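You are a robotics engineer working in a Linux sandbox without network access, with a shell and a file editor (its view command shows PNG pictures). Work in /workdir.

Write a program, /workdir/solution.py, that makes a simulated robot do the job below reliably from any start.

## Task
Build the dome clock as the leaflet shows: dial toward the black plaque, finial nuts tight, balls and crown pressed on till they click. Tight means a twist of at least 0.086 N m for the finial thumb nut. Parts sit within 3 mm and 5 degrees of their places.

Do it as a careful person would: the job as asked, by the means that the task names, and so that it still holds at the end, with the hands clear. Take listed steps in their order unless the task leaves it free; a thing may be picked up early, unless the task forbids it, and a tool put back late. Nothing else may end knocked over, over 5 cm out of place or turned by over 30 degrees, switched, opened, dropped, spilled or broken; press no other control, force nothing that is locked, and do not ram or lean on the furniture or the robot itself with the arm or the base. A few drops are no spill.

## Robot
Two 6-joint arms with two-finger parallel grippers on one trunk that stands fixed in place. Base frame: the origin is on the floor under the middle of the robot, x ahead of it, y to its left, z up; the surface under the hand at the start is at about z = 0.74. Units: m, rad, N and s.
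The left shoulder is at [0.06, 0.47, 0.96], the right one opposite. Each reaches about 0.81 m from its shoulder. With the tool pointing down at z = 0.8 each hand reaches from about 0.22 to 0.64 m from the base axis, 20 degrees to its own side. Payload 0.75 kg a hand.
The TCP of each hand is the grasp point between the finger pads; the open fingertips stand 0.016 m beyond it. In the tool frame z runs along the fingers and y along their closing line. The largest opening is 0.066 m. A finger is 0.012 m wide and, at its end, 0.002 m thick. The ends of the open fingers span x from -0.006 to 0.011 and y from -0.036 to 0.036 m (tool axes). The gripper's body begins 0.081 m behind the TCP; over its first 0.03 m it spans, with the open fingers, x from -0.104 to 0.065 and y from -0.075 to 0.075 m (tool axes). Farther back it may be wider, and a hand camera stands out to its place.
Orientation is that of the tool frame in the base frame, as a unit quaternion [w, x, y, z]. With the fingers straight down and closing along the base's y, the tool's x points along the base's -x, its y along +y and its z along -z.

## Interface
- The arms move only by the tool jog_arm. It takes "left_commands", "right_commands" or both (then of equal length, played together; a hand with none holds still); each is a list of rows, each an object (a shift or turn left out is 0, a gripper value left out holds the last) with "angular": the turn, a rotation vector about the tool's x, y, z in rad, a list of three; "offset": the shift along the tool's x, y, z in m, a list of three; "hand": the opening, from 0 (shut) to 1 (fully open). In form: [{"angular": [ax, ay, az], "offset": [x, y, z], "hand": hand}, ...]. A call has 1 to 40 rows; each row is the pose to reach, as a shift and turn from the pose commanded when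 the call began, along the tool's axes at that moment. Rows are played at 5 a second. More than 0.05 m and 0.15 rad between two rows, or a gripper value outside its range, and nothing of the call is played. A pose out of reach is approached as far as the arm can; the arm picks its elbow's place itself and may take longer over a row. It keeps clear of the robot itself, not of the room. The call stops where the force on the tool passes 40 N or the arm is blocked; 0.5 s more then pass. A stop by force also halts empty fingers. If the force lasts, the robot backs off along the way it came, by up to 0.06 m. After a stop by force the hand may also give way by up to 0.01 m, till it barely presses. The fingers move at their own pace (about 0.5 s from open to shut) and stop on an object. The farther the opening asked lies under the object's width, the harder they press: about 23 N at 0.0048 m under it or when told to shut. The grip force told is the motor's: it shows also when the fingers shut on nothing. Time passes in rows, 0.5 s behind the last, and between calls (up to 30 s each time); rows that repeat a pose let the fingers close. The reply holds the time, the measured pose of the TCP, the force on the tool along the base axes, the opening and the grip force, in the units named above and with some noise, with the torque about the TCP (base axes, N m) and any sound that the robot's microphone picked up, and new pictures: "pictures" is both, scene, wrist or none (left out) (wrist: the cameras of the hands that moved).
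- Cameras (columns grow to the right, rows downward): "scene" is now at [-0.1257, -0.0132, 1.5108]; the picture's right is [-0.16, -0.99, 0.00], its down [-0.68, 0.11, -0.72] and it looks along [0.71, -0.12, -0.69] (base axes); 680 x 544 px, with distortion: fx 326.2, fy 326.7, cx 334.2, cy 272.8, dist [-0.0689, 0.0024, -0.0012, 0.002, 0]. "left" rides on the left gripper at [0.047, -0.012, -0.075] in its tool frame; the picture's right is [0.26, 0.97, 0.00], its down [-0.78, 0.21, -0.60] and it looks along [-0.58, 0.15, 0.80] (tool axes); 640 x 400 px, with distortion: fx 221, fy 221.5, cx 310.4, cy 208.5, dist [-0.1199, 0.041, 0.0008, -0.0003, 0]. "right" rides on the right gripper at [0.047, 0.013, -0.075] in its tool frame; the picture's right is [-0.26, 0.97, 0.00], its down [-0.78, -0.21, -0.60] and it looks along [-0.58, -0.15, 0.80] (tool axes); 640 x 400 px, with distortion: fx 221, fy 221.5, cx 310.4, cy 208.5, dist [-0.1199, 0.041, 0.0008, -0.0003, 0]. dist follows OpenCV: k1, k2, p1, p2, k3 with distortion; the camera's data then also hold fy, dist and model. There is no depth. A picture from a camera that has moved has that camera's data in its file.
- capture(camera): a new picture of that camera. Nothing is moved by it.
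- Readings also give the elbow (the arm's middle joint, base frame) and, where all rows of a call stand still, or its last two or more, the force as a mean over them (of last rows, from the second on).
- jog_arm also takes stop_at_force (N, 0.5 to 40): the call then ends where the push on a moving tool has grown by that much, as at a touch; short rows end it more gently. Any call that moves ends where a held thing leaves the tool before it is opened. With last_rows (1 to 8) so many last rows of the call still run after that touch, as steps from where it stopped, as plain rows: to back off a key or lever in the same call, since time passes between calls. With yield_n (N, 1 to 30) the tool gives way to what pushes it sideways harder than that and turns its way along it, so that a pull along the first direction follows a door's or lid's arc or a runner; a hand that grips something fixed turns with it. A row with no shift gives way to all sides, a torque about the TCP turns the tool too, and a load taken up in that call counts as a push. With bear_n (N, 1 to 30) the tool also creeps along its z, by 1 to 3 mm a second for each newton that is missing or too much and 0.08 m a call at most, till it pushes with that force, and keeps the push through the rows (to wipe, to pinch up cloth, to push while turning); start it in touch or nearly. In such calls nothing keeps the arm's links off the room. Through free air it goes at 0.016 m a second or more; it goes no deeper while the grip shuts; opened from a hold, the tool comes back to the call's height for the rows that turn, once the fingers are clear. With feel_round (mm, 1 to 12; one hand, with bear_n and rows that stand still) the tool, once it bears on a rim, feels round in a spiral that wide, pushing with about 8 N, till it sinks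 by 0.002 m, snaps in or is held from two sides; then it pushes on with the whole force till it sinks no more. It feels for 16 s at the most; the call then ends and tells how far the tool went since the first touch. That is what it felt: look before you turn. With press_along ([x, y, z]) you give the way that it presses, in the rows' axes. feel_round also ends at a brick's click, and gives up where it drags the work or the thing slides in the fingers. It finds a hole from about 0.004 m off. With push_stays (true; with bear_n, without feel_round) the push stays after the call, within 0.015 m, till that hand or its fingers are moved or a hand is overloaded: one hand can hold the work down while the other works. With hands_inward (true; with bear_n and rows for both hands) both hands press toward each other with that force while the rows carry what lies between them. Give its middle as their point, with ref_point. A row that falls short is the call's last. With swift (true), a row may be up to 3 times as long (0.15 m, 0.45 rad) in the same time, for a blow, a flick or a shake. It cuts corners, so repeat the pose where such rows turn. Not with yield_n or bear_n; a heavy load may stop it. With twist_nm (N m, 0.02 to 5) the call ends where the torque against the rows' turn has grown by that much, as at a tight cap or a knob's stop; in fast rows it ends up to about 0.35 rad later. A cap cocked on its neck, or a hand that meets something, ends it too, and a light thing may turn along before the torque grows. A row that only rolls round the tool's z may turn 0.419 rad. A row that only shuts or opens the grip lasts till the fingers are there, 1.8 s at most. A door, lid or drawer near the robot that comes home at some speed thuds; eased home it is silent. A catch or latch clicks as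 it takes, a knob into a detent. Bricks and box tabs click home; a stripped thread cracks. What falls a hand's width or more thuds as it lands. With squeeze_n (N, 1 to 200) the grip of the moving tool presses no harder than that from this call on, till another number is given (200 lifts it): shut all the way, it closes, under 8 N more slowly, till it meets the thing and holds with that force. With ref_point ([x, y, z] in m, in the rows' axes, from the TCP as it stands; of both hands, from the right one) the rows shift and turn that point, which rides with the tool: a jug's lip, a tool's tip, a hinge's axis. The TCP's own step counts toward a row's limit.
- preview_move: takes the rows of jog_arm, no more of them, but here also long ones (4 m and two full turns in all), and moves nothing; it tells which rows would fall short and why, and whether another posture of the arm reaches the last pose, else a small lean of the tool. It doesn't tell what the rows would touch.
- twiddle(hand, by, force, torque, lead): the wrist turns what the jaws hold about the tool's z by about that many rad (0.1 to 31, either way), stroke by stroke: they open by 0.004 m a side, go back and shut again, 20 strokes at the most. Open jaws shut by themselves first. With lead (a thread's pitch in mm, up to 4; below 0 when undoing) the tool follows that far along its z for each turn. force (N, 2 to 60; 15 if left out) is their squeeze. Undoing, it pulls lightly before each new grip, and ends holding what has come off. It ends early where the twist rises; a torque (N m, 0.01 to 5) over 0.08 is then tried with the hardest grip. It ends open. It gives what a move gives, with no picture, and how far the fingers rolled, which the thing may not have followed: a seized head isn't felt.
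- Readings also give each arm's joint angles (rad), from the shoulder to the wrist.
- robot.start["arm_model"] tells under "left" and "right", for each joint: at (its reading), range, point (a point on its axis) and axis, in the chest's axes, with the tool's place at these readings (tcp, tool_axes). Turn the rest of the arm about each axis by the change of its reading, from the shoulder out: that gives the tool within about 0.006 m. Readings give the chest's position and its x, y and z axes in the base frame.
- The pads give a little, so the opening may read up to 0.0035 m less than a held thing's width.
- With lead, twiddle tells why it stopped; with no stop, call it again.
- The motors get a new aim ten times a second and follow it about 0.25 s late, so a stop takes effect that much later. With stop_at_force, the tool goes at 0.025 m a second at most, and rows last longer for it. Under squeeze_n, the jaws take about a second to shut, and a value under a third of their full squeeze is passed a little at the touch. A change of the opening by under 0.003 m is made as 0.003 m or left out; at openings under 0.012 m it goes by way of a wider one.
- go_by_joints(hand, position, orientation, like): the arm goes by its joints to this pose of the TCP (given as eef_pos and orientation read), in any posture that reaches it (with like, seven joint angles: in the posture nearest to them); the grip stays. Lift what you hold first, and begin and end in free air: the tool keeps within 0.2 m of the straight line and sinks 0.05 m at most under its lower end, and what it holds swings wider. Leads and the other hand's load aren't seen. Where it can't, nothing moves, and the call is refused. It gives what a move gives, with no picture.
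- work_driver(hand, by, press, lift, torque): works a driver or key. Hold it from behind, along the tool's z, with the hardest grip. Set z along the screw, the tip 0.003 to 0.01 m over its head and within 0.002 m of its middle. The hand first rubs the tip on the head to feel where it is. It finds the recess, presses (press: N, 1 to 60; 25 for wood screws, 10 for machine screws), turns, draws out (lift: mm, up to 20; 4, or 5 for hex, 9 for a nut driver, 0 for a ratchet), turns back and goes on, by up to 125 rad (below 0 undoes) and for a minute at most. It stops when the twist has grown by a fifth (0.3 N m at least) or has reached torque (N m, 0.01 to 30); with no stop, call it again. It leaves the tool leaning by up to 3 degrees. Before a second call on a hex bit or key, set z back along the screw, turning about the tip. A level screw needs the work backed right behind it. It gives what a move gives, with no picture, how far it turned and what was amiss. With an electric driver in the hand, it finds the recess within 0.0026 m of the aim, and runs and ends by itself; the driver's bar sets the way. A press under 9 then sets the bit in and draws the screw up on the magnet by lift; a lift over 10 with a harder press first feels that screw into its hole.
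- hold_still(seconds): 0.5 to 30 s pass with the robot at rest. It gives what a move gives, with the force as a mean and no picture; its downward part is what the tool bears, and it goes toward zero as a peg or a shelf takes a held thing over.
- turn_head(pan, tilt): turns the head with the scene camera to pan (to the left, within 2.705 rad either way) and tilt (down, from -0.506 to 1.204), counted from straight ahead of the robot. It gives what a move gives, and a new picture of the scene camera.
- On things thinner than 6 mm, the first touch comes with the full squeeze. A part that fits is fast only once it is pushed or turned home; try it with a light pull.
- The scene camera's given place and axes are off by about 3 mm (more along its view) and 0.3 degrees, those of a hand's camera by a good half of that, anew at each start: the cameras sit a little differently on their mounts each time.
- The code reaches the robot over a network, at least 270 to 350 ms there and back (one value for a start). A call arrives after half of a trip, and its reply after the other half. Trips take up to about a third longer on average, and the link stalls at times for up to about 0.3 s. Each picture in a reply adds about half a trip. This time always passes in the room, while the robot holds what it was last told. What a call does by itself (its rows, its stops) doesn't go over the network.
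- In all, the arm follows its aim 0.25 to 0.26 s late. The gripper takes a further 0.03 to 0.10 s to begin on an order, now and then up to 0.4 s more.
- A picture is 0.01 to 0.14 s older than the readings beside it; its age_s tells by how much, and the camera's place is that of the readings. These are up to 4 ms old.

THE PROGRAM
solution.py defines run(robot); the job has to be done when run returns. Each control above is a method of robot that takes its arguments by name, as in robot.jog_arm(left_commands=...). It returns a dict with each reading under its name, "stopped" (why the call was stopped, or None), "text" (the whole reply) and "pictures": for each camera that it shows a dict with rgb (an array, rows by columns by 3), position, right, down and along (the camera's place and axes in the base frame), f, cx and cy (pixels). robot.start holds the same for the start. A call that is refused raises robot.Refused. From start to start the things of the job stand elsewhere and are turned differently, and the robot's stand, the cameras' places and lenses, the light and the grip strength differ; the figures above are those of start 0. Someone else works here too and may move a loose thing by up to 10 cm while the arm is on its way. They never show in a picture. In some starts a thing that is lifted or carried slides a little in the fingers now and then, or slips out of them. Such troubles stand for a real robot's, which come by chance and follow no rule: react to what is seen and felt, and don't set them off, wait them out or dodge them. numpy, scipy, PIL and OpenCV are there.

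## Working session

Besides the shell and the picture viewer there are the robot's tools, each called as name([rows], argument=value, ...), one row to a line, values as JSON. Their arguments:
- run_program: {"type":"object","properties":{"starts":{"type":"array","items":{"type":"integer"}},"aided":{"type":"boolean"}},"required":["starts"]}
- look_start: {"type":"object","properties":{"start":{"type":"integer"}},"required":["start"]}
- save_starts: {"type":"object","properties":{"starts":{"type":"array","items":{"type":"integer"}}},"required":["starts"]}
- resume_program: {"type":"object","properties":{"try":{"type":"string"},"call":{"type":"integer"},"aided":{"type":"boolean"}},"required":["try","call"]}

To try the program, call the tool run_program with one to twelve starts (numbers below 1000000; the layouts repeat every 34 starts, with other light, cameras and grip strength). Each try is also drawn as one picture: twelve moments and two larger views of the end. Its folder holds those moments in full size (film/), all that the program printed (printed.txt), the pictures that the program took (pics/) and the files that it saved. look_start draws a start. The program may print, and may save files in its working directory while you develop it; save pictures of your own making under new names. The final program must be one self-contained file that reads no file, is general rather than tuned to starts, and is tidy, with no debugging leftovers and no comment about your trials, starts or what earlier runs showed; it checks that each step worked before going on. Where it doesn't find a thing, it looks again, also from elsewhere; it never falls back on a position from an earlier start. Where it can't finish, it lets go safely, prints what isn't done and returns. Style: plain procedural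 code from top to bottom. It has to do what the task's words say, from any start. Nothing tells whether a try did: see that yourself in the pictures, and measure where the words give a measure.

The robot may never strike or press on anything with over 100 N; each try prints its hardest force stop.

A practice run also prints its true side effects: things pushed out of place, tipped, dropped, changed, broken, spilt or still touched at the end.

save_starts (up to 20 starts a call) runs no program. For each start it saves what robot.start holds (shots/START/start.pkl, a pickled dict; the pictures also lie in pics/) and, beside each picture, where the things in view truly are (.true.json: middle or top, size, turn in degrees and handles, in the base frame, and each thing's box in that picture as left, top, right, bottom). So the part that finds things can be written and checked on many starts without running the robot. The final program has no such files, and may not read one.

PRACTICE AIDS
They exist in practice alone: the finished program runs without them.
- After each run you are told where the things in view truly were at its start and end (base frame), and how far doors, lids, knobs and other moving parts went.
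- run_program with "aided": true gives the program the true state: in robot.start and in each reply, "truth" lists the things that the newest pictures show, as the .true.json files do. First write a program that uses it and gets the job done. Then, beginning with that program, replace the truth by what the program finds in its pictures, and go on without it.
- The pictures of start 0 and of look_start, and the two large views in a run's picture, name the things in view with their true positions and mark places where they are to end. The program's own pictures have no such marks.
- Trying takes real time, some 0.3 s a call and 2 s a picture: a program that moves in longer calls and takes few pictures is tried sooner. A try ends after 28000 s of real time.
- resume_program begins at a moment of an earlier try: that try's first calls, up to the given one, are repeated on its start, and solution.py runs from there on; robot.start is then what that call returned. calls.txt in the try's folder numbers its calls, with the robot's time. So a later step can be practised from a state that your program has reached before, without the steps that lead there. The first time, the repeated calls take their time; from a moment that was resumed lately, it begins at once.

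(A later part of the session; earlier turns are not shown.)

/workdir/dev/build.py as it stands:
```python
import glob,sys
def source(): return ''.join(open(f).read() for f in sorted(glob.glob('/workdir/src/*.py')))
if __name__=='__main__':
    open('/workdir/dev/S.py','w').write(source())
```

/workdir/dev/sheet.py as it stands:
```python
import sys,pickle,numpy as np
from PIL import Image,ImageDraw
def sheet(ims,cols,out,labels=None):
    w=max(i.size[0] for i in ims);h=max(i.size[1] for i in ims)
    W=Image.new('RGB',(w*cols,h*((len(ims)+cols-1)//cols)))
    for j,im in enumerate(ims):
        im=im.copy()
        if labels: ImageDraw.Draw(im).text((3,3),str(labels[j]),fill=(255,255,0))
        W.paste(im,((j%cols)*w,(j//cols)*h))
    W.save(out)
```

```bash
cd /workdir; cat src/j_looking.py src/k_handling.py
```

```text
# ---------------------------------------------------------------- going to look

# Poses of the left hand (the right one mirrors them) from which its camera overlooks the table: x, y, heading, lean.
OVERLOOKS = ((0.36, 0.38, 0, -15), (0.45, 0.42, -90, 0), (0.40, 0.20, -30, -15), (0.40, 0.12, 30, 0))


def take_in(view):
    """Measures what the view shows, and forgets the loose things that it shows to be gone."""
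    view["seen"] = notice(view)
    for thing in list(THINGS.values()):
        if thing["where"] == "loose" and thing["name"] not in view["seen"] and gone(thing, view):
            if thing["name"] == "base":
                raise RuntimeError("the base is no longer where it was")
            lose(thing)
    return view


def look(hand):
    return take_in(picture(hand))


def look_for(thing, hand):
    """Takes a picture with the hand, and tells whether it shows the thing; a part that lies is fitted afresh."""
    view = look(hand)
    if thing["name"] not in THINGS or thing["where"] != "loose" or thing["kind"] not in RESTS:
        return thing["name"] in THINGS and (thing["name"] in view["seen"] or thing["where"] == "built")
    if thing["name"] in view["seen"] and upright(place_of(thing)):
        return True
    return refit(thing, [view]) or thing["name"] in view["seen"]


def park():
    for hand in HANDS:
        travel(hand, PARKED)


def overview():
    park()
    return view_of(order("turn_head", pan=0.0, tilt=0.85), "scene")


def open_wide(hand):
    if not held_by(hand) and width_now(hand) < WIDEST - 0.004:
        set_opening(hand, WIDEST)


def high_views():
    views = []
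    for hand in HANDS:
        side = -MIRROR[hand]
        for x, y, heading, lean in () if held_by(hand) else OVERLOOKS:
            tool = pose_of([x, side * y, TABLE + 0.29], tool_rot(side * heading * DEG, lean * DEG))
            views.append(look_from(hand, true_joints(hand, tool)))
    return views


def viewpoint(point, distance, earlier=(), hands=HANDS, side=None):
    """A hand and its joint angles for a picture of the point from about so far, or None.

    The picture is to be unlike the earlier views, and to look along the line 'side' either way if that is given.
    """
    options, cloud = [], obstacles()
    sights = [unit(point - view["pose"][:3, 3]) for view in earlier]
    for hand in hands:
        here, busy = joints_now(hand), bool(held_by(hand))
        for lean, heading, more in product((-30, -10, 10, 30, 45), range(0, 360, 20), (0, 0.05, 0.12)):
            rot = tool_rot(heading * DEG, lean * DEG)
            tool = pose_of(point - (distance + more) * rot[:, 2], rot)
            q, sight = true_joints(hand, tool), unit(point - carry(tool, MOUNT[hand][:3, 3]))
            if strain(q) < 2:
                cost = strain(q) + 15 * more + 0.1 * norm(q - here) + 0.2 * abs(lean - 5) * DEG + 3 * busy
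                cost += sum(2 * np.exp(-(norm(sight - other) / 0.6) ** 2) for other in sights)
                options.append((cost + (0 if side is None else 4 * (1 - abs(sight @ side))), hand, q))
    for _, hand, q in sorted(options, key=lambda option: option[0]):
        if clearance(hand, q, WIDEST, cloud, load_of(hand), 0.03) > 0.02:
            return hand, q
    return None


def look_from(hand, q):
    open_wide(hand)
    travel(hand, q)
    return picture(hand)


def look_at(point, distance, earlier=(), hands=HANDS, side=None):
    place = viewpoint(point, distance, earlier, hands, side)
    if not place:
        raise RuntimeError("no hand can get a look there")
    return look_from(*place)


def look_round(point, distance, hands):
    """One view of the point for each entry of 'hands', all from different sides."""
    views = []
    for choice in hands:
        views.append(look_at(point, distance, views, choice))
    return views


def missing():
    return [names for names in ([name for name in group if name not in THINGS] for group in GROUPS) if names]


def vague(name, views, limit):
    return name in THINGS and min(coarseness(view, middle_of(THINGS[name])) for view in views) > limit


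def confirm(names, views):
    """Adds views from close by till they bear out where the named parts were found; what stays vague is dropped."""
    for _ in range(3):
        count = len(views)
        for name in names:
            if vague(name, views, 0.001):
                views += close_views([middle_of(THINGS[name])], 0.09, 1)
        if len(views) == count:
            break
        find(names, views)
    for name in names:
        if vague(name, views, 0.0015):
            del THINGS[name]


def close_views(points, distance, count):
    """So many views of each of the points, as far as the hands can get them."""
    views = []
    for point in points:
        first = len(views)
        for _ in range(count):
            place = viewpoint(np.array(point), distance, views[first:])
            if place:
                views.append(take_in(look_from(*place)))
    return views


def search(views):
    """Finds the missing parts: in these views, else round where they were last, else anywhere on the table."""
    for stage in range(4):
        if stage == 1:
            views += close_views([LOST[name][:3, 3] for names in missing() for name in names if name in LOST], 0.17, 3)
        if stage == 2:
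            views += [take_in(view) for view in high_views()]
        if stage == 3:
            views += close_views([[x, y, TABLE] for x in (0.28, 0.55) for y in (-0.45, -0.15, 0.15, 0.45)], 0.2, 1)
        sought = missing()
        for names in sought:
            find(names, views)
        for names in sought:
            confirm(names, views)
        if not missing():
            return


def survey():
    """Finds everything on the table, and with that the errors of the arms and cameras."""
    for hand in HANDS:
        play(hand, [shifted(ARMS[hand]["aim"], max(0.01, TABLE + 0.32 - ARMS[hand]["aim"][2, 3]) * UP)])
    views = [overview()]
    map_room(views[0])
    find_disc(views[0])
    find_wood(views[0])
    views += high_views()
    for view in views:
        notice(view)
    find_rods(views, np.pi / 2)
    search(views)
    if "board" in THINGS and "platform" in THINGS:
        if carry(inverse(place_of(THINGS["board"])), middle_of(THINGS["platform"]))[1] < 0:
            turn_about(THINGS["board"])


def take_stock():
    """Looks the table over again after something was lost or moved."""
    view = overview()
    if "base" not in notice(view) or gone(THINGS["base"], view):
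        find_disc(view)
        notice(view, ["base"])
        settle_base(30 * DEG)
    take_in(view)
    find_wood(view)
    search([view])


def settle_base(within):
    """Measures the base from several sides after it was moved, and may have turned by 'within'."""
    views = look_round(middle_of(THINGS["base"]) + 0.03 * UP, 0.13, [["left"], ["left"], ["right"], ["right"]])
    if not any(["base" in take_in(view)["seen"] for view in views]):
        raise RuntimeError("the base is not where it was expected")
    find_rods(views, within)


def check_front(name):
    """Makes sure, from the side, which way the plaque or the dial faces."""
    thing, views = THINGS[name], []
    for _ in range(3):
        views.append(take_in(look_at(middle_of(thing), 0.13, views, side=place_of(thing)[:3, 1])))
        evidence = front_evidence(thing, views) if name in THINGS else 0
        if abs(evidence) > 0.4:
            return turn_about(thing) if evidence < 0 else None
    raise RuntimeError("the front of the %s can't be made out" % name)


def examine(name, within, hands=HANDS):
    """Measures a part on the base from two sides, or three at need; it may have turned by 'within'."""
    watch("base", doubt_of(0.0015, 0.02))
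    thing, views = watch(name, doubt_of(0.001)), []
    point = carry(place_of(thing), thing["features"][0][0]["middle"])
    for count in range(4):
        views.append(look_at(point, 0.075, views, hands if count == 0 else HANDS))
        notice(views[-1], ["base"])
        if count and find_turn(thing, views, within) >= 2:
            return thing
    raise RuntimeError("the %s doesn't show on the base as it should" % name)


# ---------------------------------------------------------------- taking things and setting them down

# Where a part is tried when it doesn't go in at once.
SEARCH = [np.zeros(3)] * 3 + [radius * MM * np.array([np.cos(a), np.sin(a), 0])
                          for radius, count in ((1.4, 5), (2.5, 7)) for a in np.arange(count) * 2 * np.pi / count + radius]


def tool_for(thing, pose, height=0.0):
    """The tool's pose that has the held thing so high above this pose."""
    return shifted(pose, height * UP) @ inverse(thing["in_hand"])


def squared(in_hand, plan):
    """A pose in the hand once the pads have centred the thing and turned it square to them."""
    pinch = carry(plan["grip"], plan["pad"])
    rot = rot_between(in_hand[:3, :3] @ plan["grip"][:3, 1], np.array([0, 1.0, 0])) @ in_hand[:3, :3]
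    return pose_of(carry(in_hand, pinch) * [1, 0, 1] - rot @ pinch, rot)


def measure_held(thing, view, shift):
    """Corrects the thing's pose in the hand by a picture; it may have slid between the pads by about 'shift'."""
    tool, turn = view["tool"], 0.002 if thing["kind"] == "ball" else 20 * shift
    lever = np.eye(6)
    lever[:3, 3:] = np.cross(np.eye(3), thing["in_hand"][:3, 3] - thing["hold"]["pad"]).T
    axes = np.kron(np.eye(2), tool[:3, :3]) @ lever
    spread = np.array([shift, 0.0005, shift, 0.3 * turn, turn, 0.3 * turn])
    features = KINDS[thing["kind"]]["features"]
    for edges, least in ((features, 0.55), ([(body, "any") for body, _ in features], 0.65)):
        found = fit(view, edges, tool @ thing["in_hand"], axes @ np.diag(spread ** 2) @ axes.T)
        if found["share"] > least:
            thing["in_hand"] = inverse(tool) @ found["pose"]
            return True
    return False


def lower(hand, goal, heights, steer=0.55):
    """Steps down through these heights above the goal, steering with the wrist. False at a touch."""
    for height in heights:
        if not sink(hand, shifted(goal, height * UP)):
            return False
        nudge(hand, steer * np.clip(miss(hand, goal), -0.003, 0.003))
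    return True


def rise(hand, height):
    """Straight up, slowly at first."""
    start = tool_now(hand)
    if height > 0.02:
        slide(hand, shifted(start, 0.012 * UP), pace=0.006, learn=False)
    return slide(hand, shifted(start, height * UP), pace=0.015)


def reach_for(thing, plan):
    """Brings the open fingers round the thing, making sure on the way that it is still there."""
    hand, was = plan["hand"], place_of(thing)
    ARMS[hand]["point"] = plan["pad"]
    open_wide(hand)
    travel(hand, plan["take"]["path"][-1])
    seen = look_for(thing, hand)
    set_opening(hand, plan["opening"])
    for height in (0.035, 0.018):
        if not seen and thing["where"] == "loose" and thing["name"] != "base":
            lose(thing)
        if not seen or gap(was, place_of(thing)) > 0.008 or norm(twist_between(was, place_of(thing))[3:]) > 0.3:
            raise RuntimeError("the %s is not where it was" % thing["kind"])
        slide(hand, shifted(place_of(thing) @ plan["grip"], height * UP))
        if height > 0.02:
            seen = look_for(thing, hand) or thing["name"] in THINGS
    lower(hand, place_of(thing) @ plan["grip"], (0.011, 0.005, 0))


def grasp(thing, plan):
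    """Shuts the fingers on the thing, and checks by their opening that they have it."""
    hand = plan["hand"]
    reach_for(thing, plan)
    set_opening(hand, 0)
    if abs(width_now(hand) - plan["width"]) > 0.003:
        set_opening(hand, plan["opening"])
        if thing["where"] == "loose" and thing["name"] != "base":
            lose(thing)
        raise RuntimeError("the fingers didn't shut on the %s" % thing["kind"])


def take(thing, plan):
    hand = plan["hand"]
    grasp(thing, plan)
    thing.update(where=hand, in_hand=squared(inverse(tool_now(hand)) @ place_of(thing), plan), width=plan["width"],
                 hold={key: plan[key] for key in ("pad", "width", "opening")} | {"cost": 0.0})
    rise(hand, LIFT)
    measure_held(thing, picture(hand), 0.001)


def bring(thing, plan, goal):
    """Carries the held thing to the top of the plan's way down to the goal."""
    hand = plan["hand"]
    ARMS[hand]["point"] = thing["in_hand"][:3, 3]
    q = true_joints(hand, tool_for(thing, goal, plan["set"]["rise"]), plan["set"]["path"][-1])
    travel(hand, plan["set"]["path"][-1] if q is None else q)


def set_down(thing, plan):
    """Sets the held thing on the table at the plan's goal and sees where it came to rest."""
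    hand, goal = plan["hand"], plan["goal"]
    bring(thing, plan, goal)
    measure_held(thing, look(hand), 0.0007)
    for height in (0.03, 0.012):
        slide(hand, tool_for(thing, goal, height))
    lower(hand, tool_for(thing, goal), (0.005, 0.002, 0, -0.002))
    put_at_rest(thing["name"], goal, 0.003, 0.2)
    set_opening(hand, plan["opening"] - 0.004)
    rise(hand, LIFT)
    open_wide(hand)
    if not look_for(thing, hand):
        lose(thing)
        raise RuntimeError("the %s didn't stay where it was set down" % thing["kind"])


def shift_aside(name, onward):
    """Moves the thing to a free place from which 'onward' has a good plan. False if there is none."""
    thing = THINGS[name]
    plan = plan_stop(thing, onward)
    if plan and thing["where"] not in HANDS:
        take(thing, plan)
    if plan:
        set_down(thing, plan)
    return bool(plan)


def has_grip(thing):
    """True if a hand can take the thing where it is."""
    here, cloud = place_of(thing), obstacles([thing["name"]])
    own = carry(here, KINDS[thing["kind"]]["skin"]).T
    places = [(station(hand, here @ grip["grip"], LIFT), grip) for hand in HANDS for grip in grips_on(thing["kind"], here)]
    return any(place["cost"] < 3 and crowding(place, grip["opening"], cloud, own) < 2
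               for place, grip in sorted(places, key=lambda pair: pair[0]["cost"]))


def put_away(thing):
    """Moves a thing to a free place from which it can be taken again."""
    return shift_aside(thing["name"], lambda pose: plan_carry(thing, pose, all_round(pose, 4), LIFT))


def grip_with(thing, other, pose):
    """True if a hand could take the thing, were the other one at this pose."""
    stay = other["stay"]
    other["stay"] = dict(stay, pose=pose)
    free = has_grip(thing)
    other["stay"] = stay
    return free


def clear_round(thing):
    """Moves away the loose part that keeps the hands from the thing. False if there is none."""
    here = place_of(thing)
    others = [other for other in THINGS.values() if other is not thing and other["where"] == "loose"
              and other["kind"] not in ("base", *FIXTURES) and gap(place_of(other), here) < 0.3]
    for other in sorted(others, key=lambda other: gap(place_of(other), here) - outer_body(other["kind"])["middle"][2]):
        def onward(pose):
            return grip_with(thing, other, pose) and plan_carry(other, pose, all_round(pose, 4), LIFT)

        if grip_with(thing, other, pose_of()) and shift_aside(other["name"], onward):
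            return True
    return False


def make_ready(name, onward):
    """The plan that 'onward' makes for the thing, after stops on the table to turn it or bring it nearer where need be."""
    for stops in range(5):
        if name not in THINGS:
            raise RuntimeError("the %s is not to be found" % kind_named(name))
        thing = THINGS[name]
        plan = onward(starting_pose(thing))
        if plan and plan["cost"] < 6 + 3 * stops:
            return plan
        if not (thing["where"] == "loose" and not has_grip(thing) and clear_round(thing)) and not shift_aside(name, onward):
            break
    if not plan:
        raise RuntimeError("no hand can bring the %s to its place" % kind_named(name))
    return plan


def let_down(hand, goal, entry, short):
    """Lets the held thing down till the tool is at the goal, or 'short' of it; it meets its mate 'entry' above the goal.

    Tells whether it got there.
    """
    def height():
        return -miss(hand, goal)[2]

    lower(hand, goal, entry + np.array([0.014, 0.009, 0.004]))
    near = np.arange(entry - 0.001, max(entry - 0.010, short + 0.002), -0.004)
    lower(hand, goal, [*near, *np.arange(entry - 0.022, short + 0.006, -0.015), short + 0.001], steer=0)
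    for _ in range(30):
        before = height()
        if before < short - 0.003 or not press(hand, goal, 7) or before - height() < 0.001:
            break
    return height() < short + min(0.003, 0.3 * entry)


def seat_part(name, host, mounts, entry, drop, short=0.0):
    """Fetches a part and lets it down onto its host, at the handiest of these poses in the host's frame.

    The fingers still hold it then, but it counts as built. Tells the plan that was followed.
    """
    def onward(pose):
        return plan_carry(THINGS[name], pose, [levelled(place_of(THINGS[host]) @ mount) for mount in mounts], drop)

    watch("base", doubt_of(0.001, 0.015))
    plan = make_ready(name, onward)
    thing, hand = THINGS[name], plan["hand"]
    mount = min(mounts, key=lambda mount: norm(twist_between(place_of(THINGS[host]) @ mount, plan["goal"])))
    if thing["where"] not in HANDS:
        preview(plan)
        take(thing, plan)

    def seat():
        return levelled(place_of(THINGS[host]) @ mount)

    bring(thing, plan, seat())
    for height in np.linspace(drop, entry + 0.022, 2 + int((drop - entry) / 0.06))[1:]:
        measure_held(thing, look(hand), 0.0007)
        slide(hand, tool_for(thing, seat(), height))
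    for attempt, offset in enumerate(SEARCH):
        view = look(hand)
        measure_held(thing, view, 0.0007)
        if attempt and host == "pendulum":
            find_turn(watch(host, doubt_of(0.001)), [view], 20 * DEG)
            slide(hand, tool_for(thing, seat(), entry + 0.02))
        rocked = (levelled(place_of(THINGS[host])) @ mount)[2, 3] - seat()[2, 3]
        NOW["heard"] = ""
        if let_down(hand, shifted(tool_for(thing, seat()), offset), entry, short + rocked) or clicked():
            fasten(thing, host, place_of(THINGS[host]) @ mount)
            thing["fast"] = clicked()
            return plan
        for height in (0.035, 0.026):
            slide(hand, shifted(tool_for(thing, seat(), entry + height), offset), pace=0.01)
    raise RuntimeError("the %s doesn't go on" % thing["kind"])


def preview(plan):
    """A look at the seat with the empty hand, from the posture in which the part will come."""
    hand, cloud = plan["hand"], obstacles()
    for q in plan["set"]["path"][-2:]:
        if clearance(hand, q, WIDEST, cloud) > 0.008:
            open_wide(hand)
            travel(hand, q)
            look(hand)
            return


def leave(plan):
    """Lets go of a part that has been seated."""
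    set_opening(plan["hand"], plan["opening"] - 0.004)
    rise(plan["hand"], min(plan["set"]["rise"], LIFT))


def press_on(thing, top, opening):
    """Presses on the thing's top with the fingertips, harder and harder till it clicks. False if it doesn't."""
    point, cloud, places = np.array([0.0045, 0, 0.016]), obstacles([thing["name"]]), []
    for hand in HANDS:
        for lean in (0, 15 * DEG):
            for heading in np.arange(SPOKES) * 2 * np.pi / SPOKES:
                rot = tool_rot(heading, lean)
                place = station(hand, pose_of(carry(place_of(thing), top * UP) - rot @ point, rot), 0.05)
                if place["path"]:
                    places.append((place["cost"] + 4 * lean + 0.1 * norm(place["path"][-1] - joints_now(hand)), place))
    places = [(cost + crowding(place, opening, cloud), place) for cost, place in sorted(places, key=lambda pair: pair[0])[:40]]
    cost, place = min(places, key=lambda pair: pair[0], default=(np.inf, None))
    if cost == np.inf:
        raise RuntimeError("no hand can press on the %s" % thing["kind"])
    hand, goal = place["hand"], place["tool"]
    ARMS[hand]["point"], NOW["heard"] = point, ""
    set_opening(hand, opening)
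    travel(hand, place["path"][-1])
    for height in (0.032, 0.018):
        slide(hand, shifted(goal, height * UP))
    lower(hand, goal, (0.013, 0.008, 0.003))
    lower(hand, goal, (0, -0.003), steer=0)
    for force in (6, 10, 14, 18, 22, 26, 30):
        if clicked() or norm(miss(hand, goal)) > 0.009 or not press(hand, goal, force):
            break
    rise(hand, 0.05)
    return clicked()
```

```bash
cd /workdir; cat src/l_steps.py src/m_run.py
```

```text
# ---------------------------------------------------------------- bringing the base within reach of both hands

BASE_RADIUS = 0.079
# What it costs to clear a kind of thing out of the base's way.
BOTHER = {"pillar": 3.0, "platform": 3.0, "dome": 3.0, "nut": 0.3}


def distance_to_way(points, start, end):
    way = end - start
    share = np.clip((points[:, :2] - start) @ way / max(way @ way, 1e-9), 0, 1)
    return np.linalg.norm(points[:, :2] - start - share[:, None] * way, axis=1)


def in_the_way(goal):
    """The things that the base would come near if it slid straight to the goal, or would hem in against the robot."""
    start, found = place_of(THINGS["base"])[:2, 3], []
    for thing in THINGS.values():
        if thing["name"] != "base" and thing["where"] == "loose":
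            pose = place_of(thing)
            room = distance_to_way(carry(pose, KINDS[thing["kind"]]["skin"][::7]), start, goal[:2, 3]).min() - BASE_RADIUS
            if room < 0.014 * (norm(start - goal[:2, 3]) > 0) or (
                    thing["kind"] not in FIXTURES and pose[0, 3] < 0.24 and gap(pose, goal) < 0.19):
                found.append(thing)
    return found


def awkwardness(pose):
    """How hard the clock is to build there: each rod has to be near one shoulder, and the middle near both."""
    points = carry(pose, MM * np.array([[0, 0, 0], [-ROD, 0, 0], [ROD, 0, 0]]))[:, :2]
    spans = np.array([np.linalg.norm(points - SHOULDER[hand][:2], axis=1) for hand in HANDS])
    tall = [middle_of(THINGS["dome"])[None]] if "dome" in THINGS else []
    room = np.linalg.norm(np.vstack(tall + [ROOM["leaflet"], [[9, 9, 9]]])[:, :2] - points[0], axis=1).min()
    return (max(spans[:, 1:].min(0).max() - 0.49, 0) / 0.035) ** 2 + (max(spans[:, 0].max() - 0.54, 0) / 0.035) ** 2 \
        + (max(0.26 - room, 0) / 0.06) ** 2


def work_pose():
    """The best pose for the base, counting the trouble of getting it there; None if it had best stay."""
    here, spots, bother = place_of(THINGS["base"]), ROOM["table"], {}

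    def trouble(pose):
        things = in_the_way(pose)
        for thing in (thing for thing in things if thing["name"] not in bother):
            movable = thing["kind"] not in FIXTURES
            bother[thing["name"]] = BOTHER.get(thing["kind"], 1.0) + 12 * (not has_grip(thing)) if movable else np.inf
        return sum(bother[thing["name"]] for thing in things)

    best = (awkwardness(here) + min(trouble(here), 30) - 1.5, None)
    for spot in spots[(ROOM["inside"] > BASE_RADIUS + 0.012) & (spots[:, 0] < 0.47) & (np.abs(spots[:, 1]) < 0.1)]:
        poses = [pose_of([*spot, TABLE], rot_z(yaw_of(here) + turn)) for turn in np.arange(-90, 91, 15) * DEG]
        cost, pose = min(((awkwardness(pose) + 0.6 * abs(wrap(yaw_of(pose) - yaw_of(here))), pose) for pose in poses),
                         key=lambda option: option[0])
        if cost < best[0]:
            best = min(best, (cost + trouble(pose), pose), key=lambda option: option[0])
    return best[1]


def plan_drag(goal):
    """A grip with which one hand can slide the base to the goal, turning it as far as it can; that takes the wide grip."""
    here, cloud, best = place_of(THINGS["base"]), obstacles(["base"]), {"cost": np.inf}
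    own, twist = carry(here, KINDS["base"]["skin"]).T, twist_between(here, goal)
    for share in (1, 0.5, 0):
        end = twisted(here, twist * [1, 1, 1, 1, 1, share])
        for hand in HANDS:
            for grip in filter(lambda grip: share == 0 or grip["width"] > 0.05, grips_on("base", here)):
                take = station(hand, here @ grip["grip"], LIFT)
                cost = take["cost"] + 3 * (1 - share) * abs(twist[5])
                way = [between(here, end, part) @ grip["grip"] for part in np.linspace(0, 1, 7)]
                path = cost < best["cost"] and joints_along(hand, way + [shifted(way[-1], LIFT * UP)], take["path"][0])
                if path:
                    cost += max(map(strain, path))
                    if cost < best["cost"]:
                        cost += crowding(take, grip["opening"], cloud, own) + crowding({"hand": hand, "path": path, "crowding": None},
                                                                                       grip["opening"], cloud)
                    if cost < best["cost"]:
                        best = dict(grip, cost=cost, hand=hand, take=take, goal=end)
    if best["cost"] == np.inf:
        raise RuntimeError("no hand can take hold of the base")
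    return best


def drag(plan):
    base, hand = THINGS["base"], plan["hand"]
    grasp(base, plan)
    start, grip = place_of(base), inverse(place_of(base)) @ tool_now(hand)
    count = 1 + int(max(gap(start, plan["goal"]) / 0.04, abs(twist_between(start, plan["goal"])[5]) / 0.35))
    for k in [*range(1, count + 1), count]:
        done = slide(hand, shifted(between(start, plan["goal"], k / count) @ grip, 0.001 * UP), pace=0.01)
        if not done or abs(width_now(hand) - plan["width"]) > 0.003:
            break
        pose = tool_now(hand) @ inverse(grip)
        put_disc(pose_of([*pose[:2, 3], TABLE], rot_z(yaw_of(pose))), 0.004 if k == count else 0.015)
    ARMS[hand]["trim"][:] = 0
    rest(hand)
    set_opening(hand, plan["opening"])
    rise(hand, LIFT)
    settle_base(40 * DEG)


def keep_free(start, end):
    spots = ROOM["table"]
    spots = spots[distance_to_way(spots, start[:2, 3], end[:2, 3]) < BASE_RADIUS + 0.015]
    ROOM["reserved"] = np.c_[spots, np.full(len(spots), TABLE)]


def make_room():
    """Moves away the small parts that the hands couldn't take any more once the clock stands beside them."""
    base = place_of(THINGS["base"])
    keep_free(base, base)
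    ROOM["coming"] = np.vstack([carry(shifted(base, PLATFORM_SEAT * MM * UP), KINDS[kind]["skin"])
                                for kind in ("platform", "movement")])
    ROOM["reserved"] = np.vstack([ROOM["reserved"], ROOM["coming"]])
    try:
        for name in ("nut 1", "nut 2", "movement", "crown"):
            if name in THINGS and gap(place_of(THINGS[name]), base) < 0.2 and not has_grip(THINGS[name]):
                ROOM["coming"], coming = np.zeros((0, 3)), ROOM["coming"]
                put_away(THINGS[name])
                ROOM["coming"] = coming
    finally:
        ROOM["coming"] = np.zeros((0, 3))


def place_base():
    """Slides the base to where both hands reach it, clearing loose parts out of its way."""
    for _ in range(4):
        goal = work_pose()
        if goal is None:
            break
        keep_free(place_of(THINGS["base"]), goal)
        for thing in in_the_way(goal):
            if not (put_away(thing) or clear_round(thing) and put_away(thing)):
                raise RuntimeError("the %s can't be moved out of the base's way" % thing["kind"])
        drag(plan_drag(goal))
    make_room()
    check_front("base")


# ---------------------------------------------------------------- the steps of the leaflet

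# Heights of the seats above the base's underside (mm), and where the balls sit on the pendulum.
PILLAR_SEAT, PLATFORM_SEAT, DOME_SEAT = 28.0, 98.0, 19.5
NUT_STOP = 0.005  # a nut slides down its rod till it is so far above the platform
PINS = [spun(np.eye(4), (45 + 90 * k) * DEG) @ pose_of([PIN_CIRCLE * MM, 0, 18 * MM]) for k in range(4)]


def built(kind):
    return [thing for thing in THINGS.values() if thing["kind"] == kind and thing["where"] in ("built", "watched")]


def next_of(kind):
    """The name of a part of this kind that is still to be put on: one in a hand, else the nearest."""
    left = [thing for thing in THINGS.values() if thing["kind"] == kind and thing["where"] in ("loose", *HANDS)]
    if not left:
        raise RuntimeError("a %s is not to be found" % kind)
    return min(left, key=lambda thing: (thing["where"] == "loose") * gap(place_of(thing), place_of(THINGS["base"])))["name"]


def vacant(seats, host, kind):
    places = [inverse(place_of(THINGS[host])) @ place_of(thing) for thing in built(kind)]
    return [seat for seat in seats if all(gap(seat, place) > 0.01 for place in places)]


def on_rods(height):
    return [pose_of(MM * np.array([side * ROD, 0, height])) for side in (-1, 1)]


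def fit_pendulum():
    if not built("pendulum"):
        leave(seat_part("pendulum", "base", all_round(pose_of([0, 0, 28 * MM]), 4), (SOCKET_TOP - 28) * MM, 0.10))
    examine("pendulum", 8 * DEG)


def fit_balls():
    """Opposite pins take their balls in turn, so that the pendulum leans as little as can be."""
    while True:
        for ball in built("ball"):
            for _ in range(2):
                if not ball["fast"]:
                    ball["fast"] = press_on(ball, 0.0187, 0)
                    examine("pendulum", 44 * DEG)
            if not ball["fast"]:
                raise RuntimeError("a ball doesn't click")
        pins = vacant(PINS, "pendulum", "ball")
        if not pins:
            return
        if len(pins) == 3:
            pins = [max(pins, key=lambda pin: gap(pin, built("ball")[0]["mount"]))]
        name = next_of("ball")
        leave(seat_part(name, "pendulum", [pose for pin in pins for pose in all_round(pin)], 0.006, 0.075))
        if THINGS[name]["fast"]:
            examine("pendulum", 44 * DEG)


def true_pendulum():
    """Turns the pendulum by its knob till its arms stand midway between the rods."""
    for _ in range(4):
        pendulum, base = THINGS["pendulum"], place_of(THINGS["base"])
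        turn = wrap(yaw_of(base) - yaw_of(place_of(pendulum)), np.pi / 2)
        if abs(turn) < 2 * DEG:
            break
        goal = pose_of(place_of(pendulum)[:3, 3], rot_z(yaw_of(place_of(pendulum)) + turn))
        plan = plan_carry(pendulum, place_of(pendulum), [goal], LIFT)
        if not plan:
            raise RuntimeError("no hand can turn the pendulum")
        grasp(pendulum, plan)
        slide(plan["hand"], goal @ inverse(place_of(pendulum)) @ tool_now(plan["hand"]), pace=0.01, learn=False)
        put("pendulum", goal, doubt_of(0.001))
        leave(plan)
        examine("pendulum", 20 * DEG)
    fasten(THINGS["pendulum"], "base", place_of(THINGS["pendulum"]))


def fit_pillars():
    while len(built("pillar")) < 2:
        seats = [pose for seat in vacant(on_rods(PILLAR_SEAT), "base", "pillar") for pose in all_round(seat)]
        leave(seat_part(next_of("pillar"), "base", seats, (ROD_TOP - PILLAR_SEAT) * MM, 0.125))


def fit_platform():
    leave(seat_part("platform", "base", all_round(pose_of([0, 0, PLATFORM_SEAT * MM]), 2), (ROD_TOP - PLATFORM_SEAT) * MM, 0.07))


def pinch_line(hand):
    """The upright plane midway between the pads, as a level direction and a distance along it."""
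    tool = tool_now(hand)
    return tool[:2, 1], tool[:2, 1] @ carry(tool, ARMS[hand]["point"])[:2]


def regrip(hand, foot, back):
    """Opens, rolls back and shuts on the nut again. Each grip tells more of where its foot is, which is corrected."""
    last = pinch_line(hand)
    foot[:2] += last[0] * (last[1] - last[0] @ foot[:2])
    rest(hand, opening=0.026)
    if back:
        roll(hand, back)
    for attempt in range(3):
        if attempt:
            set_opening(hand, 0.026)
        for _ in range(4):
            off, high = foot - carry(tool_now(hand), ARMS[hand]["point"]), tool_now(hand)[2, 3] - foot[2] - 0.0205
            if norm(off[:2]) < 0.001 and -0.0015 < high < 0.004:
                break
            rest(hand, off, np.clip(high / 0.003, -1, 1))
        set_opening(hand, 0)
        if not 0.011 < width_now(hand) < 0.019:
            raise RuntimeError("the fingers have lost the nut")
        line = pinch_line(hand)
        if abs(np.linalg.det([last[0], line[0]])) > 0.5:
            foot[:2] = np.linalg.solve([last[0], line[0]], [last[1], line[1]])
        else:
            foot[:2] += line[0] * (line[1] - line[0] @ foot[:2])
        if abs(carry(inverse(tool_now(hand)), foot + 0.0105 * UP)[0] - ARMS[hand]["point"][0]) < 0.0017:
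            break
    rest(hand, down=np.clip(high / 0.003, -0.3, 0.8))


def twist_now(hand):
    return NOW["reply"][hand + "_wrist_torque"][2]


def screw_down(hand, foot):
    """Runs the nut down its rod stroke by stroke, then turns it slowly till the twist shows that it is tight."""
    free = []
    ARMS[hand]["point"] = np.array([0.001, 0, 0.01])
    rest(hand, down=1.0)
    for _ in range(22):
        left = 2.6 - MIRROR[hand] * joints_now(hand)[5]
        count, stiff = max(int(left / 1.2), 1), False
        for _ in range(count):
            stiff = not roll(hand, left / count, twist_nm=0.2) or (len(free) > 3 and twist_now(hand) > np.median(free) + 0.075)
            if stiff:
                break
            free.append(twist_now(hand))
        if stiff:
            regrip(hand, foot, min(0.0, 0.5 - MIRROR[hand] * joints_now(hand)[5]))
            twists = [0.0, 0.0]
            for _ in range(14):
                roll(hand, 0.08)
                twists.append(twist_now(hand) - np.median(free))
                if np.median(twists[-3:]) > 0.115:
                    rest(hand, opening=0.026)
                    return
        regrip(hand, foot, -2.6 - MIRROR[hand] * joints_now(hand)[5])
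    raise RuntimeError("a nut doesn't get tight")


def tighten(nut):
    """Takes a nut that sits on its rod from above and screws it down; the base may slide meanwhile."""
    pose = shifted(place_of(nut), NUT_STOP * UP)
    plan = plan_carry(nut, pose, [pose], LIFT, steepest=0)
    if not plan:
        raise RuntimeError("no hand can turn a nut")
    watch("base", doubt_of(0.001, 0.015))
    grasp(nut, dict(plan, grip=shifted(plan["grip"], NUT_STOP * UP)))
    was, foot = place_of(nut)[:3, 3], place_of(nut)[:3, 3].copy()
    try:
        screw_down(plan["hand"], foot)
        nut["fast"] = True
    finally:
        put_disc(shifted(place_of(THINGS["base"]), foot - was), 0.008)
    rise(plan["hand"], 0.06)


def fit_nuts():
    while True:
        if not turn_known():
            for view in look_round(middle_of(THINGS["base"]), 0.16, [HANDS, HANDS]):
                take_in(view)
            examine_platform()
        slack = [nut for nut in built("nut") if not nut["fast"]]
        rods = vacant(on_rods(PLATFORM_SEAT + 3), "base", "nut")
        if slack:
            tighten(slack[0])
        elif rods:
            leave(seat_part(next_of("nut"), "base", [pose for rod in rods for pose in all_round(rod)],
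                            (ROD_TOP - PLATFORM_SEAT - 3) * MM, 0.06, short=NUT_STOP))
        else:
            return


def examine_platform():
    """The platform shows how the base is turned, once the nuts hide the rods."""
    platform, base = THINGS["platform"], THINGS["base"]
    mount = platform["mount"] if platform["where"] == "built" else inverse(place_of(base)) @ place_of(platform)
    pose = place_of(examine("platform", 32 * DEG))
    put("base", pose_of(place_of(base)[:3, 3], rot_z(yaw_of(pose) - yaw_of(mount))), doubt_of(0.001, 0.01))
    fasten(platform, "base", pose)


def fit_movement():
    if not built("movement"):
        if THINGS["movement"]["where"] == "loose":
            check_front("movement")
        platform = examine("platform", 4 * DEG)
        turn = np.pi * (place_of(platform)[:3, 1] @ place_of(THINGS["base"])[:3, 1] < 0)
        leave(seat_part("movement", "platform", [pose_of([0, 0, 3 * MM], rot_z(turn))], 0.010, 0.07))
        fasten(platform, "base", place_of(platform))
    examine("movement", 4 * DEG)


def fit_crown():
    if not built("crown"):
        leave(seat_part("crown", "movement", all_round(pose_of([0, 0, 64.2 * MM])), 0.0078, 0.06))
    crown = THINGS["crown"]
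    crown["fast"] = crown["fast"] or press_on(crown, 0.0257, 0.009) or press_on(crown, 0.0257, 0.009)
    if not crown["fast"]:
        raise RuntimeError("the crown doesn't click")
    fasten(THINGS["movement"], "base", place_of(THINGS["movement"]))


def fit_dome():
    leave(seat_part("dome", "base", all_round(pose_of([0, 0, DOME_SEAT * MM])), 0.085, 0.205))


STEPS = [("finding the parts", survey), ("placing the base", place_base), ("the pendulum", fit_pendulum), ("the balls", fit_balls),
         ("turning the pendulum true", true_pendulum), ("the pillars", fit_pillars), ("the platform", fit_platform),
         ("the nuts", fit_nuts), ("the movement", fit_movement), ("the crown", fit_crown), ("the dome", fit_dome),
         ("clearing the hands", park)]


# ---------------------------------------------------------------- the whole job

ATTEMPTS = 10


def stand_back():
    """After a mishap, a hand that is down among the things lets go of what isn't its load, and rises."""
    for hand in HANDS:
        if np.abs(joints_now(hand) - PARKED).max() > 0.15:
            rest(hand)
            if not held_by(hand) and width_now(hand) < 0.05:
                set_opening(hand, width_now(hand) + 0.009)
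            if clearance(hand, joints_now(hand), width_now(hand), obstacles(), limit=0.05) < 0.04 or held_by(hand):
                rise(hand, 0.06)


def give_up():
    """Sets down what a hand still holds, and takes the arms away."""
    for action in (stand_back, unload, park):
        try:
            action()
        except (RuntimeError, NOW["robot"].Refused) as trouble:
            print("While giving up:", trouble)


def unload():
    for thing in filter(None, map(held_by, HANDS)):
        shift_aside(thing["name"], lambda pose: {"cost": 0.0})


def carry_out(title, step):
    """Does one step; after a mishap it looks the table over and goes on from where things then are."""
    for attempt in range(ATTEMPTS):
        try:
            if attempt:
                stand_back()
            if step is not survey and (attempt or missing()):
                take_stock()
            step()
            return True
        except (RuntimeError, NOW["robot"].Refused) as trouble:
            print("At %s: %s." % (title, trouble))
    return False


def run(robot):
    NOW.update(robot=robot, reply=robot.start)
    for hand in HANDS:
        ARMS[hand]["aim"] = read_pose(robot.start, hand)
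    for number, (title, step) in enumerate(STEPS):
        if not carry_out(title, step):
            give_up()
            print("Not done:", ", ".join(title for title, _ in STEPS[number:]))
            return
    print("The clock is built.")
```

```bash
cd /workdir; cat dev/H.py; cat dev/v.py; cat dev/du.py | head -80
```

```text
"""dev harness: logs every call, keeps replies (pictures included) for later."""
import sys, time, traceback, os
sys.path.insert(0,'/workdir/dev')
from du import *
import S
L={'f':None,'n':0,'replies':[],'tag':'','t0':0,'depth':0}
def say(*a,show=False):
    print(*a,file=L['f'],flush=True)
    if show: print(*a)
def tag(t): L['tag']=t; say('##',t)
def brief(r,h):
    p=S.true_pose(h,read_joints(r,h),read_pose(r,h))
    return f"{h[0].upper()} {np.round(p[:3,3]*1000,1)} F{r[h+'_wrist_force']} T{r[h+'_wrist_torque']} w{r[h+'_gripper_width']*1000:.1f} g{r[h+'_gripper_force']}"
class Proxy:
    def __init__(s,robot): s.robot=robot; s.start=robot.start; s.Refused=robot.Refused
    def __getattr__(s,control):
        def call(**a):
            try: r=getattr(s.robot,control)(**a)
            except s.robot.Refused as e:
                say('REFUSED',control,str(e)[:150]); L['n']+=L.get('count_refused',0); raise
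            L['n']+=1
            h=a.get('hand') or ('left' if 'left_commands' in a else 'right' if 'right_commands' in a else None)
            extra=[l for l in r['text'].split('\n') if l and not l.startswith(('left_','right_','chest','head','time')) and 'joints allow' not in l]
            opts={k:v for k,v in a.items() if not k.endswith('commands') and k not in('hand','position','orientation','like') and v!='none'}
            say(f"{L['n']:4d} {r.get('time',0):6.1f}/{time.time()-L['t0']:.0f} {control[:6]}{len(a.get(str(h)+'_commands',[]))}",brief(r,h) if h and h+'_eef_pos' in r else '',opts or '',r['stopped'] or '',extra or '')
            k=dict(r,tag=L['tag'],n=L['n'],errors={c:e.copy() for c,e in S.ERRORS.items()},args=a); k.pop('text')
            if r.get('pictures'):
                k['things']={t['name']:(t['kind'],t['where'],S.place_of(t)) for t in S.THINGS.values()}
                k['pictures']={c:dict(p,rgb=cv2.imencode('.jpg',p['rgb'][...,::-1],[cv2.IMWRITE_JPEG_QUALITY,97,cv2.IMWRITE_JPEG_SAMPLING_FACTOR,cv2.IMWRITE_JPEG_SAMPLING_FACTOR_444])[1]) for c,p in r['pictures'].items()}
            L['replies'].append(k); L['time']=r.get('time',L.get('time',0))
            if r.get('truth'): L['truth']=r['truth']
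            return r
        return call
def short(x):
    if isinstance(x,dict):
        if 'name' in x: return x['name']
        if 'cost' in x and 'hand' in x:
            t=x.get('take',{}).get('tool'); u=x.get('set',{}).get('tool')
            return f"<{x['hand'][0]} c{x['cost']:.1f}"+''.join(f" lean{tilt_of(p@FLIP)/DEG:.0f}" for p in (t,u) if p is not None)+'>'
        if 'camera' in x: return 'view'+str(x.get('seen',''))
        return 'dict'
    if isinstance(x,np.ndarray): return str(np.round(x[:3,3]*1000,1))+f'y{yaw_of(x)/DEG:.1f}t{tilt_of(x)/DEG:.1f}' if x.shape==(4,4) else str(np.round(x,4)) if x.size<7 else 'arr'
    if isinstance(x,(list,tuple)): return str(list(x)) if all(isinstance(y,str) for y in x) else f'[{len(x)}]'
    if isinstance(x,float): return f'{x:.4f}'
    return '' if callable(x) else str(x)
def trace(name,after=None,before=True):
    f=getattr(S,name)
    def g(*a,**k):
        if before: say('>',name,*[short(x) for x in a])
        out=f(*a,**k)
        if after: say('<',name,after(out,*a))
        return out
    setattr(S,name,g)
def state(names=None): return '; '.join(f"{t['name']}:{t['where'][0]} {short(place_of(t))}" for t in S.THINGS.values() if names is None or t['name'] in names)
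def begin(robot,n=0):
    robot=Proxy(robot)
    L.update(f=open('log.txt','w'),n=n,replies=[],t0=time.time())
    S.NOW.update(robot=robot,reply=robot.start)
    for h in HANDS: S.ARMS[h]['aim']=read_pose(robot.start,h)
    L['replies'].append(dict(robot.start,tag='start',n=n))
    S.print=lambda *a: say('!!',L['n'],*a,show=True)
    for n in ('take','set_down','seat_part','leave','drag','settle_base','tighten','take_stock','stand_back','search','preview','bring'): trace(n)
    trace('press_on',lambda o,*a:o); trace('examine',lambda o,*a:short(place_of(o)))
    trace('check_front',lambda o,n:state([n])); trace('front_evidence',lambda o,*a:'%.2f'%o,False)
    trace('notice',lambda o,*a:' '.join(x.replace(' ','') for x in o),False)
    trace('measure_held',lambda o,t,*a:f"{o} {short(t['in_hand'])}",False)
    trace('find',lambda o,n,v:state(n),False); trace('find_turn',lambda o,t,*a:f"{o} {short(place_of(t))}",False)
    trace('refit',lambda o,t,*a:f"{o} {short(place_of(t))}",False); trace('find_rods',lambda o,*a:state(['base']),False)
    trace('let_down',lambda o,h,g,e,s:f"{o} miss {np.round(miss(h,g)*1e3,1)} short {s*1e3:.1f} q3 {joints_now(h)[2]:.2f}"); trace('lower',lambda o,h,g,*a:f"{o} miss {np.round(miss(h,g)*1e3,1)}",False)
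    return robot
def end():
    pickle.dump(L['replies'],open('log.pkl','wb')); say('calls %d sim %.0f real %.0f'%(L['n'],L.get('time',0),time.time()-L['t0']),show=True)
STATE=('LOST','THINGS','STAYS','DOUBT','ERRORS','ARMS','ROOM','COLOUR_GAIN')
def checkpoint(name):
    pickle.dump((L['n'],{k:getattr(S,k) for k in STATE}),open(f'ck_{name}.pkl','wb')); say('CHECKPOINT',name,L['n'],'|',state())
def restore(path):
    n,d=pickle.load(open(path,'rb')); L['n']=n
    for k,v in d.items():
        o=getattr(S,k)
        if isinstance(o,list): o[:]=v
        else: o.clear(); o.update(v)
def guarded(f):
    def run(robot):
        robot=begin(robot)
        try: f(robot)
        except Exception: say(traceback.format_exc()[-700:],show=True)
        finally: end()
    return run
def job(first=0,last=99,attempts=None):
    if attempts: S.ATTEMPTS=attempts
    for k,(title,step) in enumerate(S.STEPS):
        if first<=k<=last:
            tag(title)
            if not S.carry_out(title,step):
                say('FAILED at',title,show=True); checkpoint('fail'); return
            checkpoint(str(k))
def replies(run):
    R=pickle.load(open(glob.glob(f'/workdir/runs/{run}*/log.pkl')[0],'rb'))
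    return {r['n']:r for r in R}
def view_at(R,n,cam=None,errors=True):
    r=R[n]; cam=cam or list(r['pictures'])[0]; p=r['pictures'][cam]
    if p['rgb'].ndim<3: p['rgb']=cv2.imdecode(p['rgb'],1)[...,::-1]
    if errors and 'errors' in r:
        for c,e in r['errors'].items(): S.ERRORS[c]=e.copy()
    v=view_of(r,cam); v['n']=n; v['tag']=r['tag']; v['things']=r.get('things'); return v
def ori(az,lean=0): return rot_z(az*DEG)@rot_y(-lean*DEG)@FLIP[:3,:3]
def true(*names):
    for t in L.get('truth',[]):
        if NAMES.get(t['name']) in names: say('   TRUE',t['name'],t['centre'],'yaw',t['yaw'],'tilt',t['tilt'],t['foot_top_z'])
"""v.py run n1,n2,... [half mm] [thing|tcp] [size]: rectified crops with the believed outlines"""
import sys; sys.path.insert(0,'/workdir/dev')
from H import *
R=replies(sys.argv[1]); ns=[int(x) for x in sys.argv[2].split(',')]; half=float(sys.argv[3])/1000 if len(sys.argv)>3 else 0; what=sys.argv[4] if len(sys.argv)>4 else 'tcp'; size=int(sys.argv[5]) if len(sys.argv)>5 else 400
ims=[]; ns=[next(m for m in sorted(R) if m>=n and R[m].get('pictures')) for n in ns]
for n in ns:
    v=view_at(R,n); items=[(b,p) for k,w,p in v['things'].values() for b,st in KINDS[k]['features'] if carry(inverse(v['pose'])@p,b['middle'])[2]>0.02]
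    if not half:
        ims.append(overlay(v,items,box=(0,0)+v['rgb'].shape[1::-1],zoom=1)); continue
    c=carry(v['tool'],[.003,0,float(what[3:] or 12)/1000]) if what.startswith('tcp') else carry(v['things'][what][2],KINDS[v['things'][what][0]]['solid']['middle'])
    up=None if abs(unit(c-v['pose'][:3,3])[2])<.8 else -v['tool'][:3,0]
    ims.append(show(v,c,half,items,size,up=up,gain=1.3,step=6))
sheet(ims,min(len(ims),(1280//ims[0].size[0])),'/workdir/tmp/v.png',ns)
import sys; sys.path.insert(0,'/workdir/dev')
import build
if open('/workdir/dev/S.py').read()!=build.source(): open('/workdir/dev/S.py','w').write(build.source())
import S, pickle, json, glob, numpy as np, cv2
from S import *
from sheet import *
from dl import truth
np.set_printoptions(suppress=True,linewidth=200,precision=2)
def load(run,tags=None):
    V=[]
    for i,r in enumerate(pickle.load(open(f'/workdir/runs/{run}/log.pkl','rb'))):
        for c in r.get('pictures',{}):
            if (tags is None or r['tag'] in tags) and c+'_eef_pos' in r:
                v=view_of(r,c); v['i']=i; v['tag']=r['tag']; v['truth']=r.get('truth'); V.append(v)
    return V
def overlay(view,items,box=None,zoom=3,edges=False,size=None,gain=1):
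    """items: (body,pose,stuff)"""
    H,W=view['covered'].shape
    if box is None:
        P=np.vstack([pixels_of(view,carry(p,np.vstack(b['corners']))) for b,p,*_ in items]); lo=P.min(0);hi=P.max(0); c=(lo+hi)/2; r=min((hi-lo).max()/2+8,200)
        box=(int(c[0]-r),int(c[1]-r),int(c[0]-r)+int(2*r),int(c[1]-r)+int(2*r))
    if size: zoom=size/(box[2]-box[0])
    im=Image.fromarray(np.clip(view['rgb']*gain,0,255).astype(np.uint8)).crop(box); im=im.resize((round(im.size[0]*zoom),round(im.size[1]*zoom)),Image.BICUBIC); d=ImageDraw.Draw(im)
    for b,p,*st in items:
        eye=carry(inverse(p),view['pose'][:3,3]); X,_,_=outline(b,eye,4/zoom/view['focal'][0],0.3/221)
        for u in (pixels_of(view,carry(p,X))-box[:2]+.5)*zoom-.5: d.point(tuple(np.round(u)),fill=(255,0,255)); d.point(tuple(np.round(u)+[1,0]),fill=(255,0,255))
        if edges and st:
            for u in (edge_terms(view,b,p,st[0],3)[3]-box[:2]+.5)*zoom-.5: d.point(tuple(np.round(u)),fill=(0,255,255))
    return im
def cal12():
    for h,e in (('left',[7.9,-1.0,3.3,-25.5,-19.0,24.9, -2.9,-1.7,.5, 5.3,-1.1, -1.6,-.4,.6,-1.3,-2.9,1.0]),('right',[1.5,-14.9,1.5,-1.1,-32.7,61.2, -6.4,-.2,-.6, -3.7,10.4, -.6,-.2,-1.2,.5,-3.3,.4])): ERRORS[h][:]=np.array(e)/1000
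def rectified(view,centre,half,size=400,up=None,gain=1):
    """A virtual pinhole view looking straight at 'centre', +-half m across, vertical up."""
    eye=view['pose'][:3,3]; z=unit(np.array(centre)-eye); up=UP if up is None else np.array(up,float)
    x=unit(np.cross(z,up)); y=np.cross(z,x)
    g=(np.arange(size)+.5)/size*2-1
    P=np.array(centre)+half*(g[None,:,None]*x+g[:,None,None]*y)
    px=pixels_of(view,P).astype(np.float32)
    im=cv2.remap(view['rgb'],px[...,0],px[...,1],cv2.INTER_CUBIC)
    def proj(X):
        d=np.asarray(X)-eye; d=d/(d@z)[...,None]*norm(np.array(centre)-eye)
        return np.stack([d@x,d@y],-1)/half*size/2+size/2-.5
    return Image.fromarray(np.clip(im*gain,0,255).astype(np.uint8)),proj
def show(view,centre,half,items=(),size=400,up=None,gain=1,step=3):
    im,proj=rectified(view,centre,half,size,up,gain); d=ImageDraw.Draw(im)
    for b,p,*st in items:
        eye=carry(inverse(p),view['pose'][:3,3]); dist=norm(np.array(centre)-view['pose'][:3,3])
        X,_,_=outline(b,eye,step*2*half/size/dist,0.2/221)
        for u in proj(carry(p,X)): d.point(tuple(np.round(u)),fill=(255,0,255))
    return im
NAMES={'clock base':'base','pendulum':'pendulum','clock pillar':'pillar','clock platform':'platform','clock movement':'movement','glass dome':'dome','pendulum ball':'ball','finial thumb nut':'nut','clock crown':'crown','clock parts board':'board','crown block':'block'}
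def truth_poses(T):
    out=[]
    for t in T:
        k=NAMES.get(t['name'])
        if not k: continue
        x,y,z=t['centre']; R=rot_z(t['yaw']*DEG); foot=t['foot_top_z'][0]
        if k in('nut','crown') and t['tilt']>45:
            R=R@rot_z(np.pi*(k=='crown'))@rot_y(np.pi/2); p=np.array([x,y,foot+{'nut':.008,'crown':.0084}[k]])-R[:,2]*{'nut':.014,'crown':.017}[k]
        elif k=='ball' and t['tilt']>20:
            R=R@rot_y(t['tilt']*DEG); p=np.array([x,y,.7503])-R[:,2]*.0084
        else: p=np.array([x,y,.7595 if k=='platform' and abs(foot-.76)<.002 else foot])+R@[0,{'base':.001,'movement':.002}.get(k,0),0]
        out.append((k,pose_of(p,R)))
    return out
def seed(T,noise=0,spread=None,rng=np.random.default_rng(0)):
    THINGS.clear(); STAYS.clear(); n={}
    for k,p in truth_poses(T):
        n[k]=n.get(k,-1)+1; name=k+(' %d'%(n[k]+1) if k in('ball','nut','pillar') else '')
        put(name,twisted(p,np.r_[rng.normal(size=2)*noise,0,0,0,rng.normal()*noise*5]),np.array([.01,.01,.0003,.002,.002,.1]) if spread is None else spread)
def compare(T):
    P=truth_poses(T); out=[]
    for t in THINGS.values():
        c=[p for k,p in P if k==t['kind']]
        if not c: continue
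        p=place_of(t); mid=KINDS[t['kind']]['features'][0][0]['middle']*(t['kind'] in('nut','crown','ball')); q=min(c,key=lambda q:gap(p,q)); n=KINDS[t['kind']]['turns']
        ang=wrap(yaw_of(p)-yaw_of(q),2*np.pi/n)/DEG if n else np.arccos(np.clip(p[:3,2]@q[:3,2],-1,1))/DEG
        out.append((t['name'],(carry(p,mid)-carry(q,mid))*1e3,ang,len(t['stay']['sightings'])))
    return out
def pcompare(T): print('; '.join(f"{n} {d[0]:.1f},{d[1]:.1f},{d[2]:.1f} {a:.1f}° n{k}" for n,d,a,k in compare(T)))
```

```bash
cd /workdir; for s in 204 206 207 209; do echo == $s; grep -n "^At \|RuntimeError\|STEP" runs/035_start$s/printed.txt | head -30; done; ls runs/035_start204
```

```text
== 204
== 206
== 207
== 209
calls.txt
ck_0.pkl
ck_fail.pkl
film
film.png
log.pkl
log.txt
pics
printed.txt
solution.py
```

```bash
cd /workdir; for s in 204 205 206 207 209; do echo == $s; grep -n "!!" runs/035_start$s/log.txt | head -30; done; python dev/v.py 035_start204 210,220,52,171
```

```text
== 204
236:!! 53 At placing the base: the movement is not where it was.
421:!! 172 At placing the base: the movement is not where it was.
487:!! 211 At placing the base: the base is not where it was.
505:!! 221 At placing the base: the base is not where it was.
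== 205
287:!! 101 At placing the base: the base is not where it was.
303:!! 109 At placing the base: the base is not where it was.
319:!! 117 At placing the base: the base is not where it was.
1048:!! 570 At the platform: the platform is not where it was.
== 206
446:!! 198 At placing the base: the front of the base can't be made out.
1065:!! 589 At the platform: the platform is not where it was.
1098:!! 603 At the platform: the platform is not where it was.
1131:!! 617 At the platform: the platform is not where it was.
1365:!! 769 At the nuts: the fingers have lost the nut.
1724:!! 1043 At the movement: the movement is not where it was.
1794:!! 1074 At the movement: the movement is not where it was.
1864:!! 1105 At the movement: the movement is not where it was.
1926:!! 1133 At the movement: the movement is not where it was.
== 207
227:!! 58 At placing the base: the front of the base can't be made out.
253:!! 71 At placing the base: the front of the base can't be made out.
279:!! 84 At placing the base: the front of the base can't be made out.
305:!! 97 At placing the base: the front of the base can't be made out.
== 209
1441:!! 870 At the movement: the front of the movement can't be made out.
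1469:!! 885 At the movement: the front of the movement can't be made out.
1497:!! 900 At the movement: the front of the movement can't be made out.
1525:!! 915 At the movement: the front of the movement can't be made out.
```

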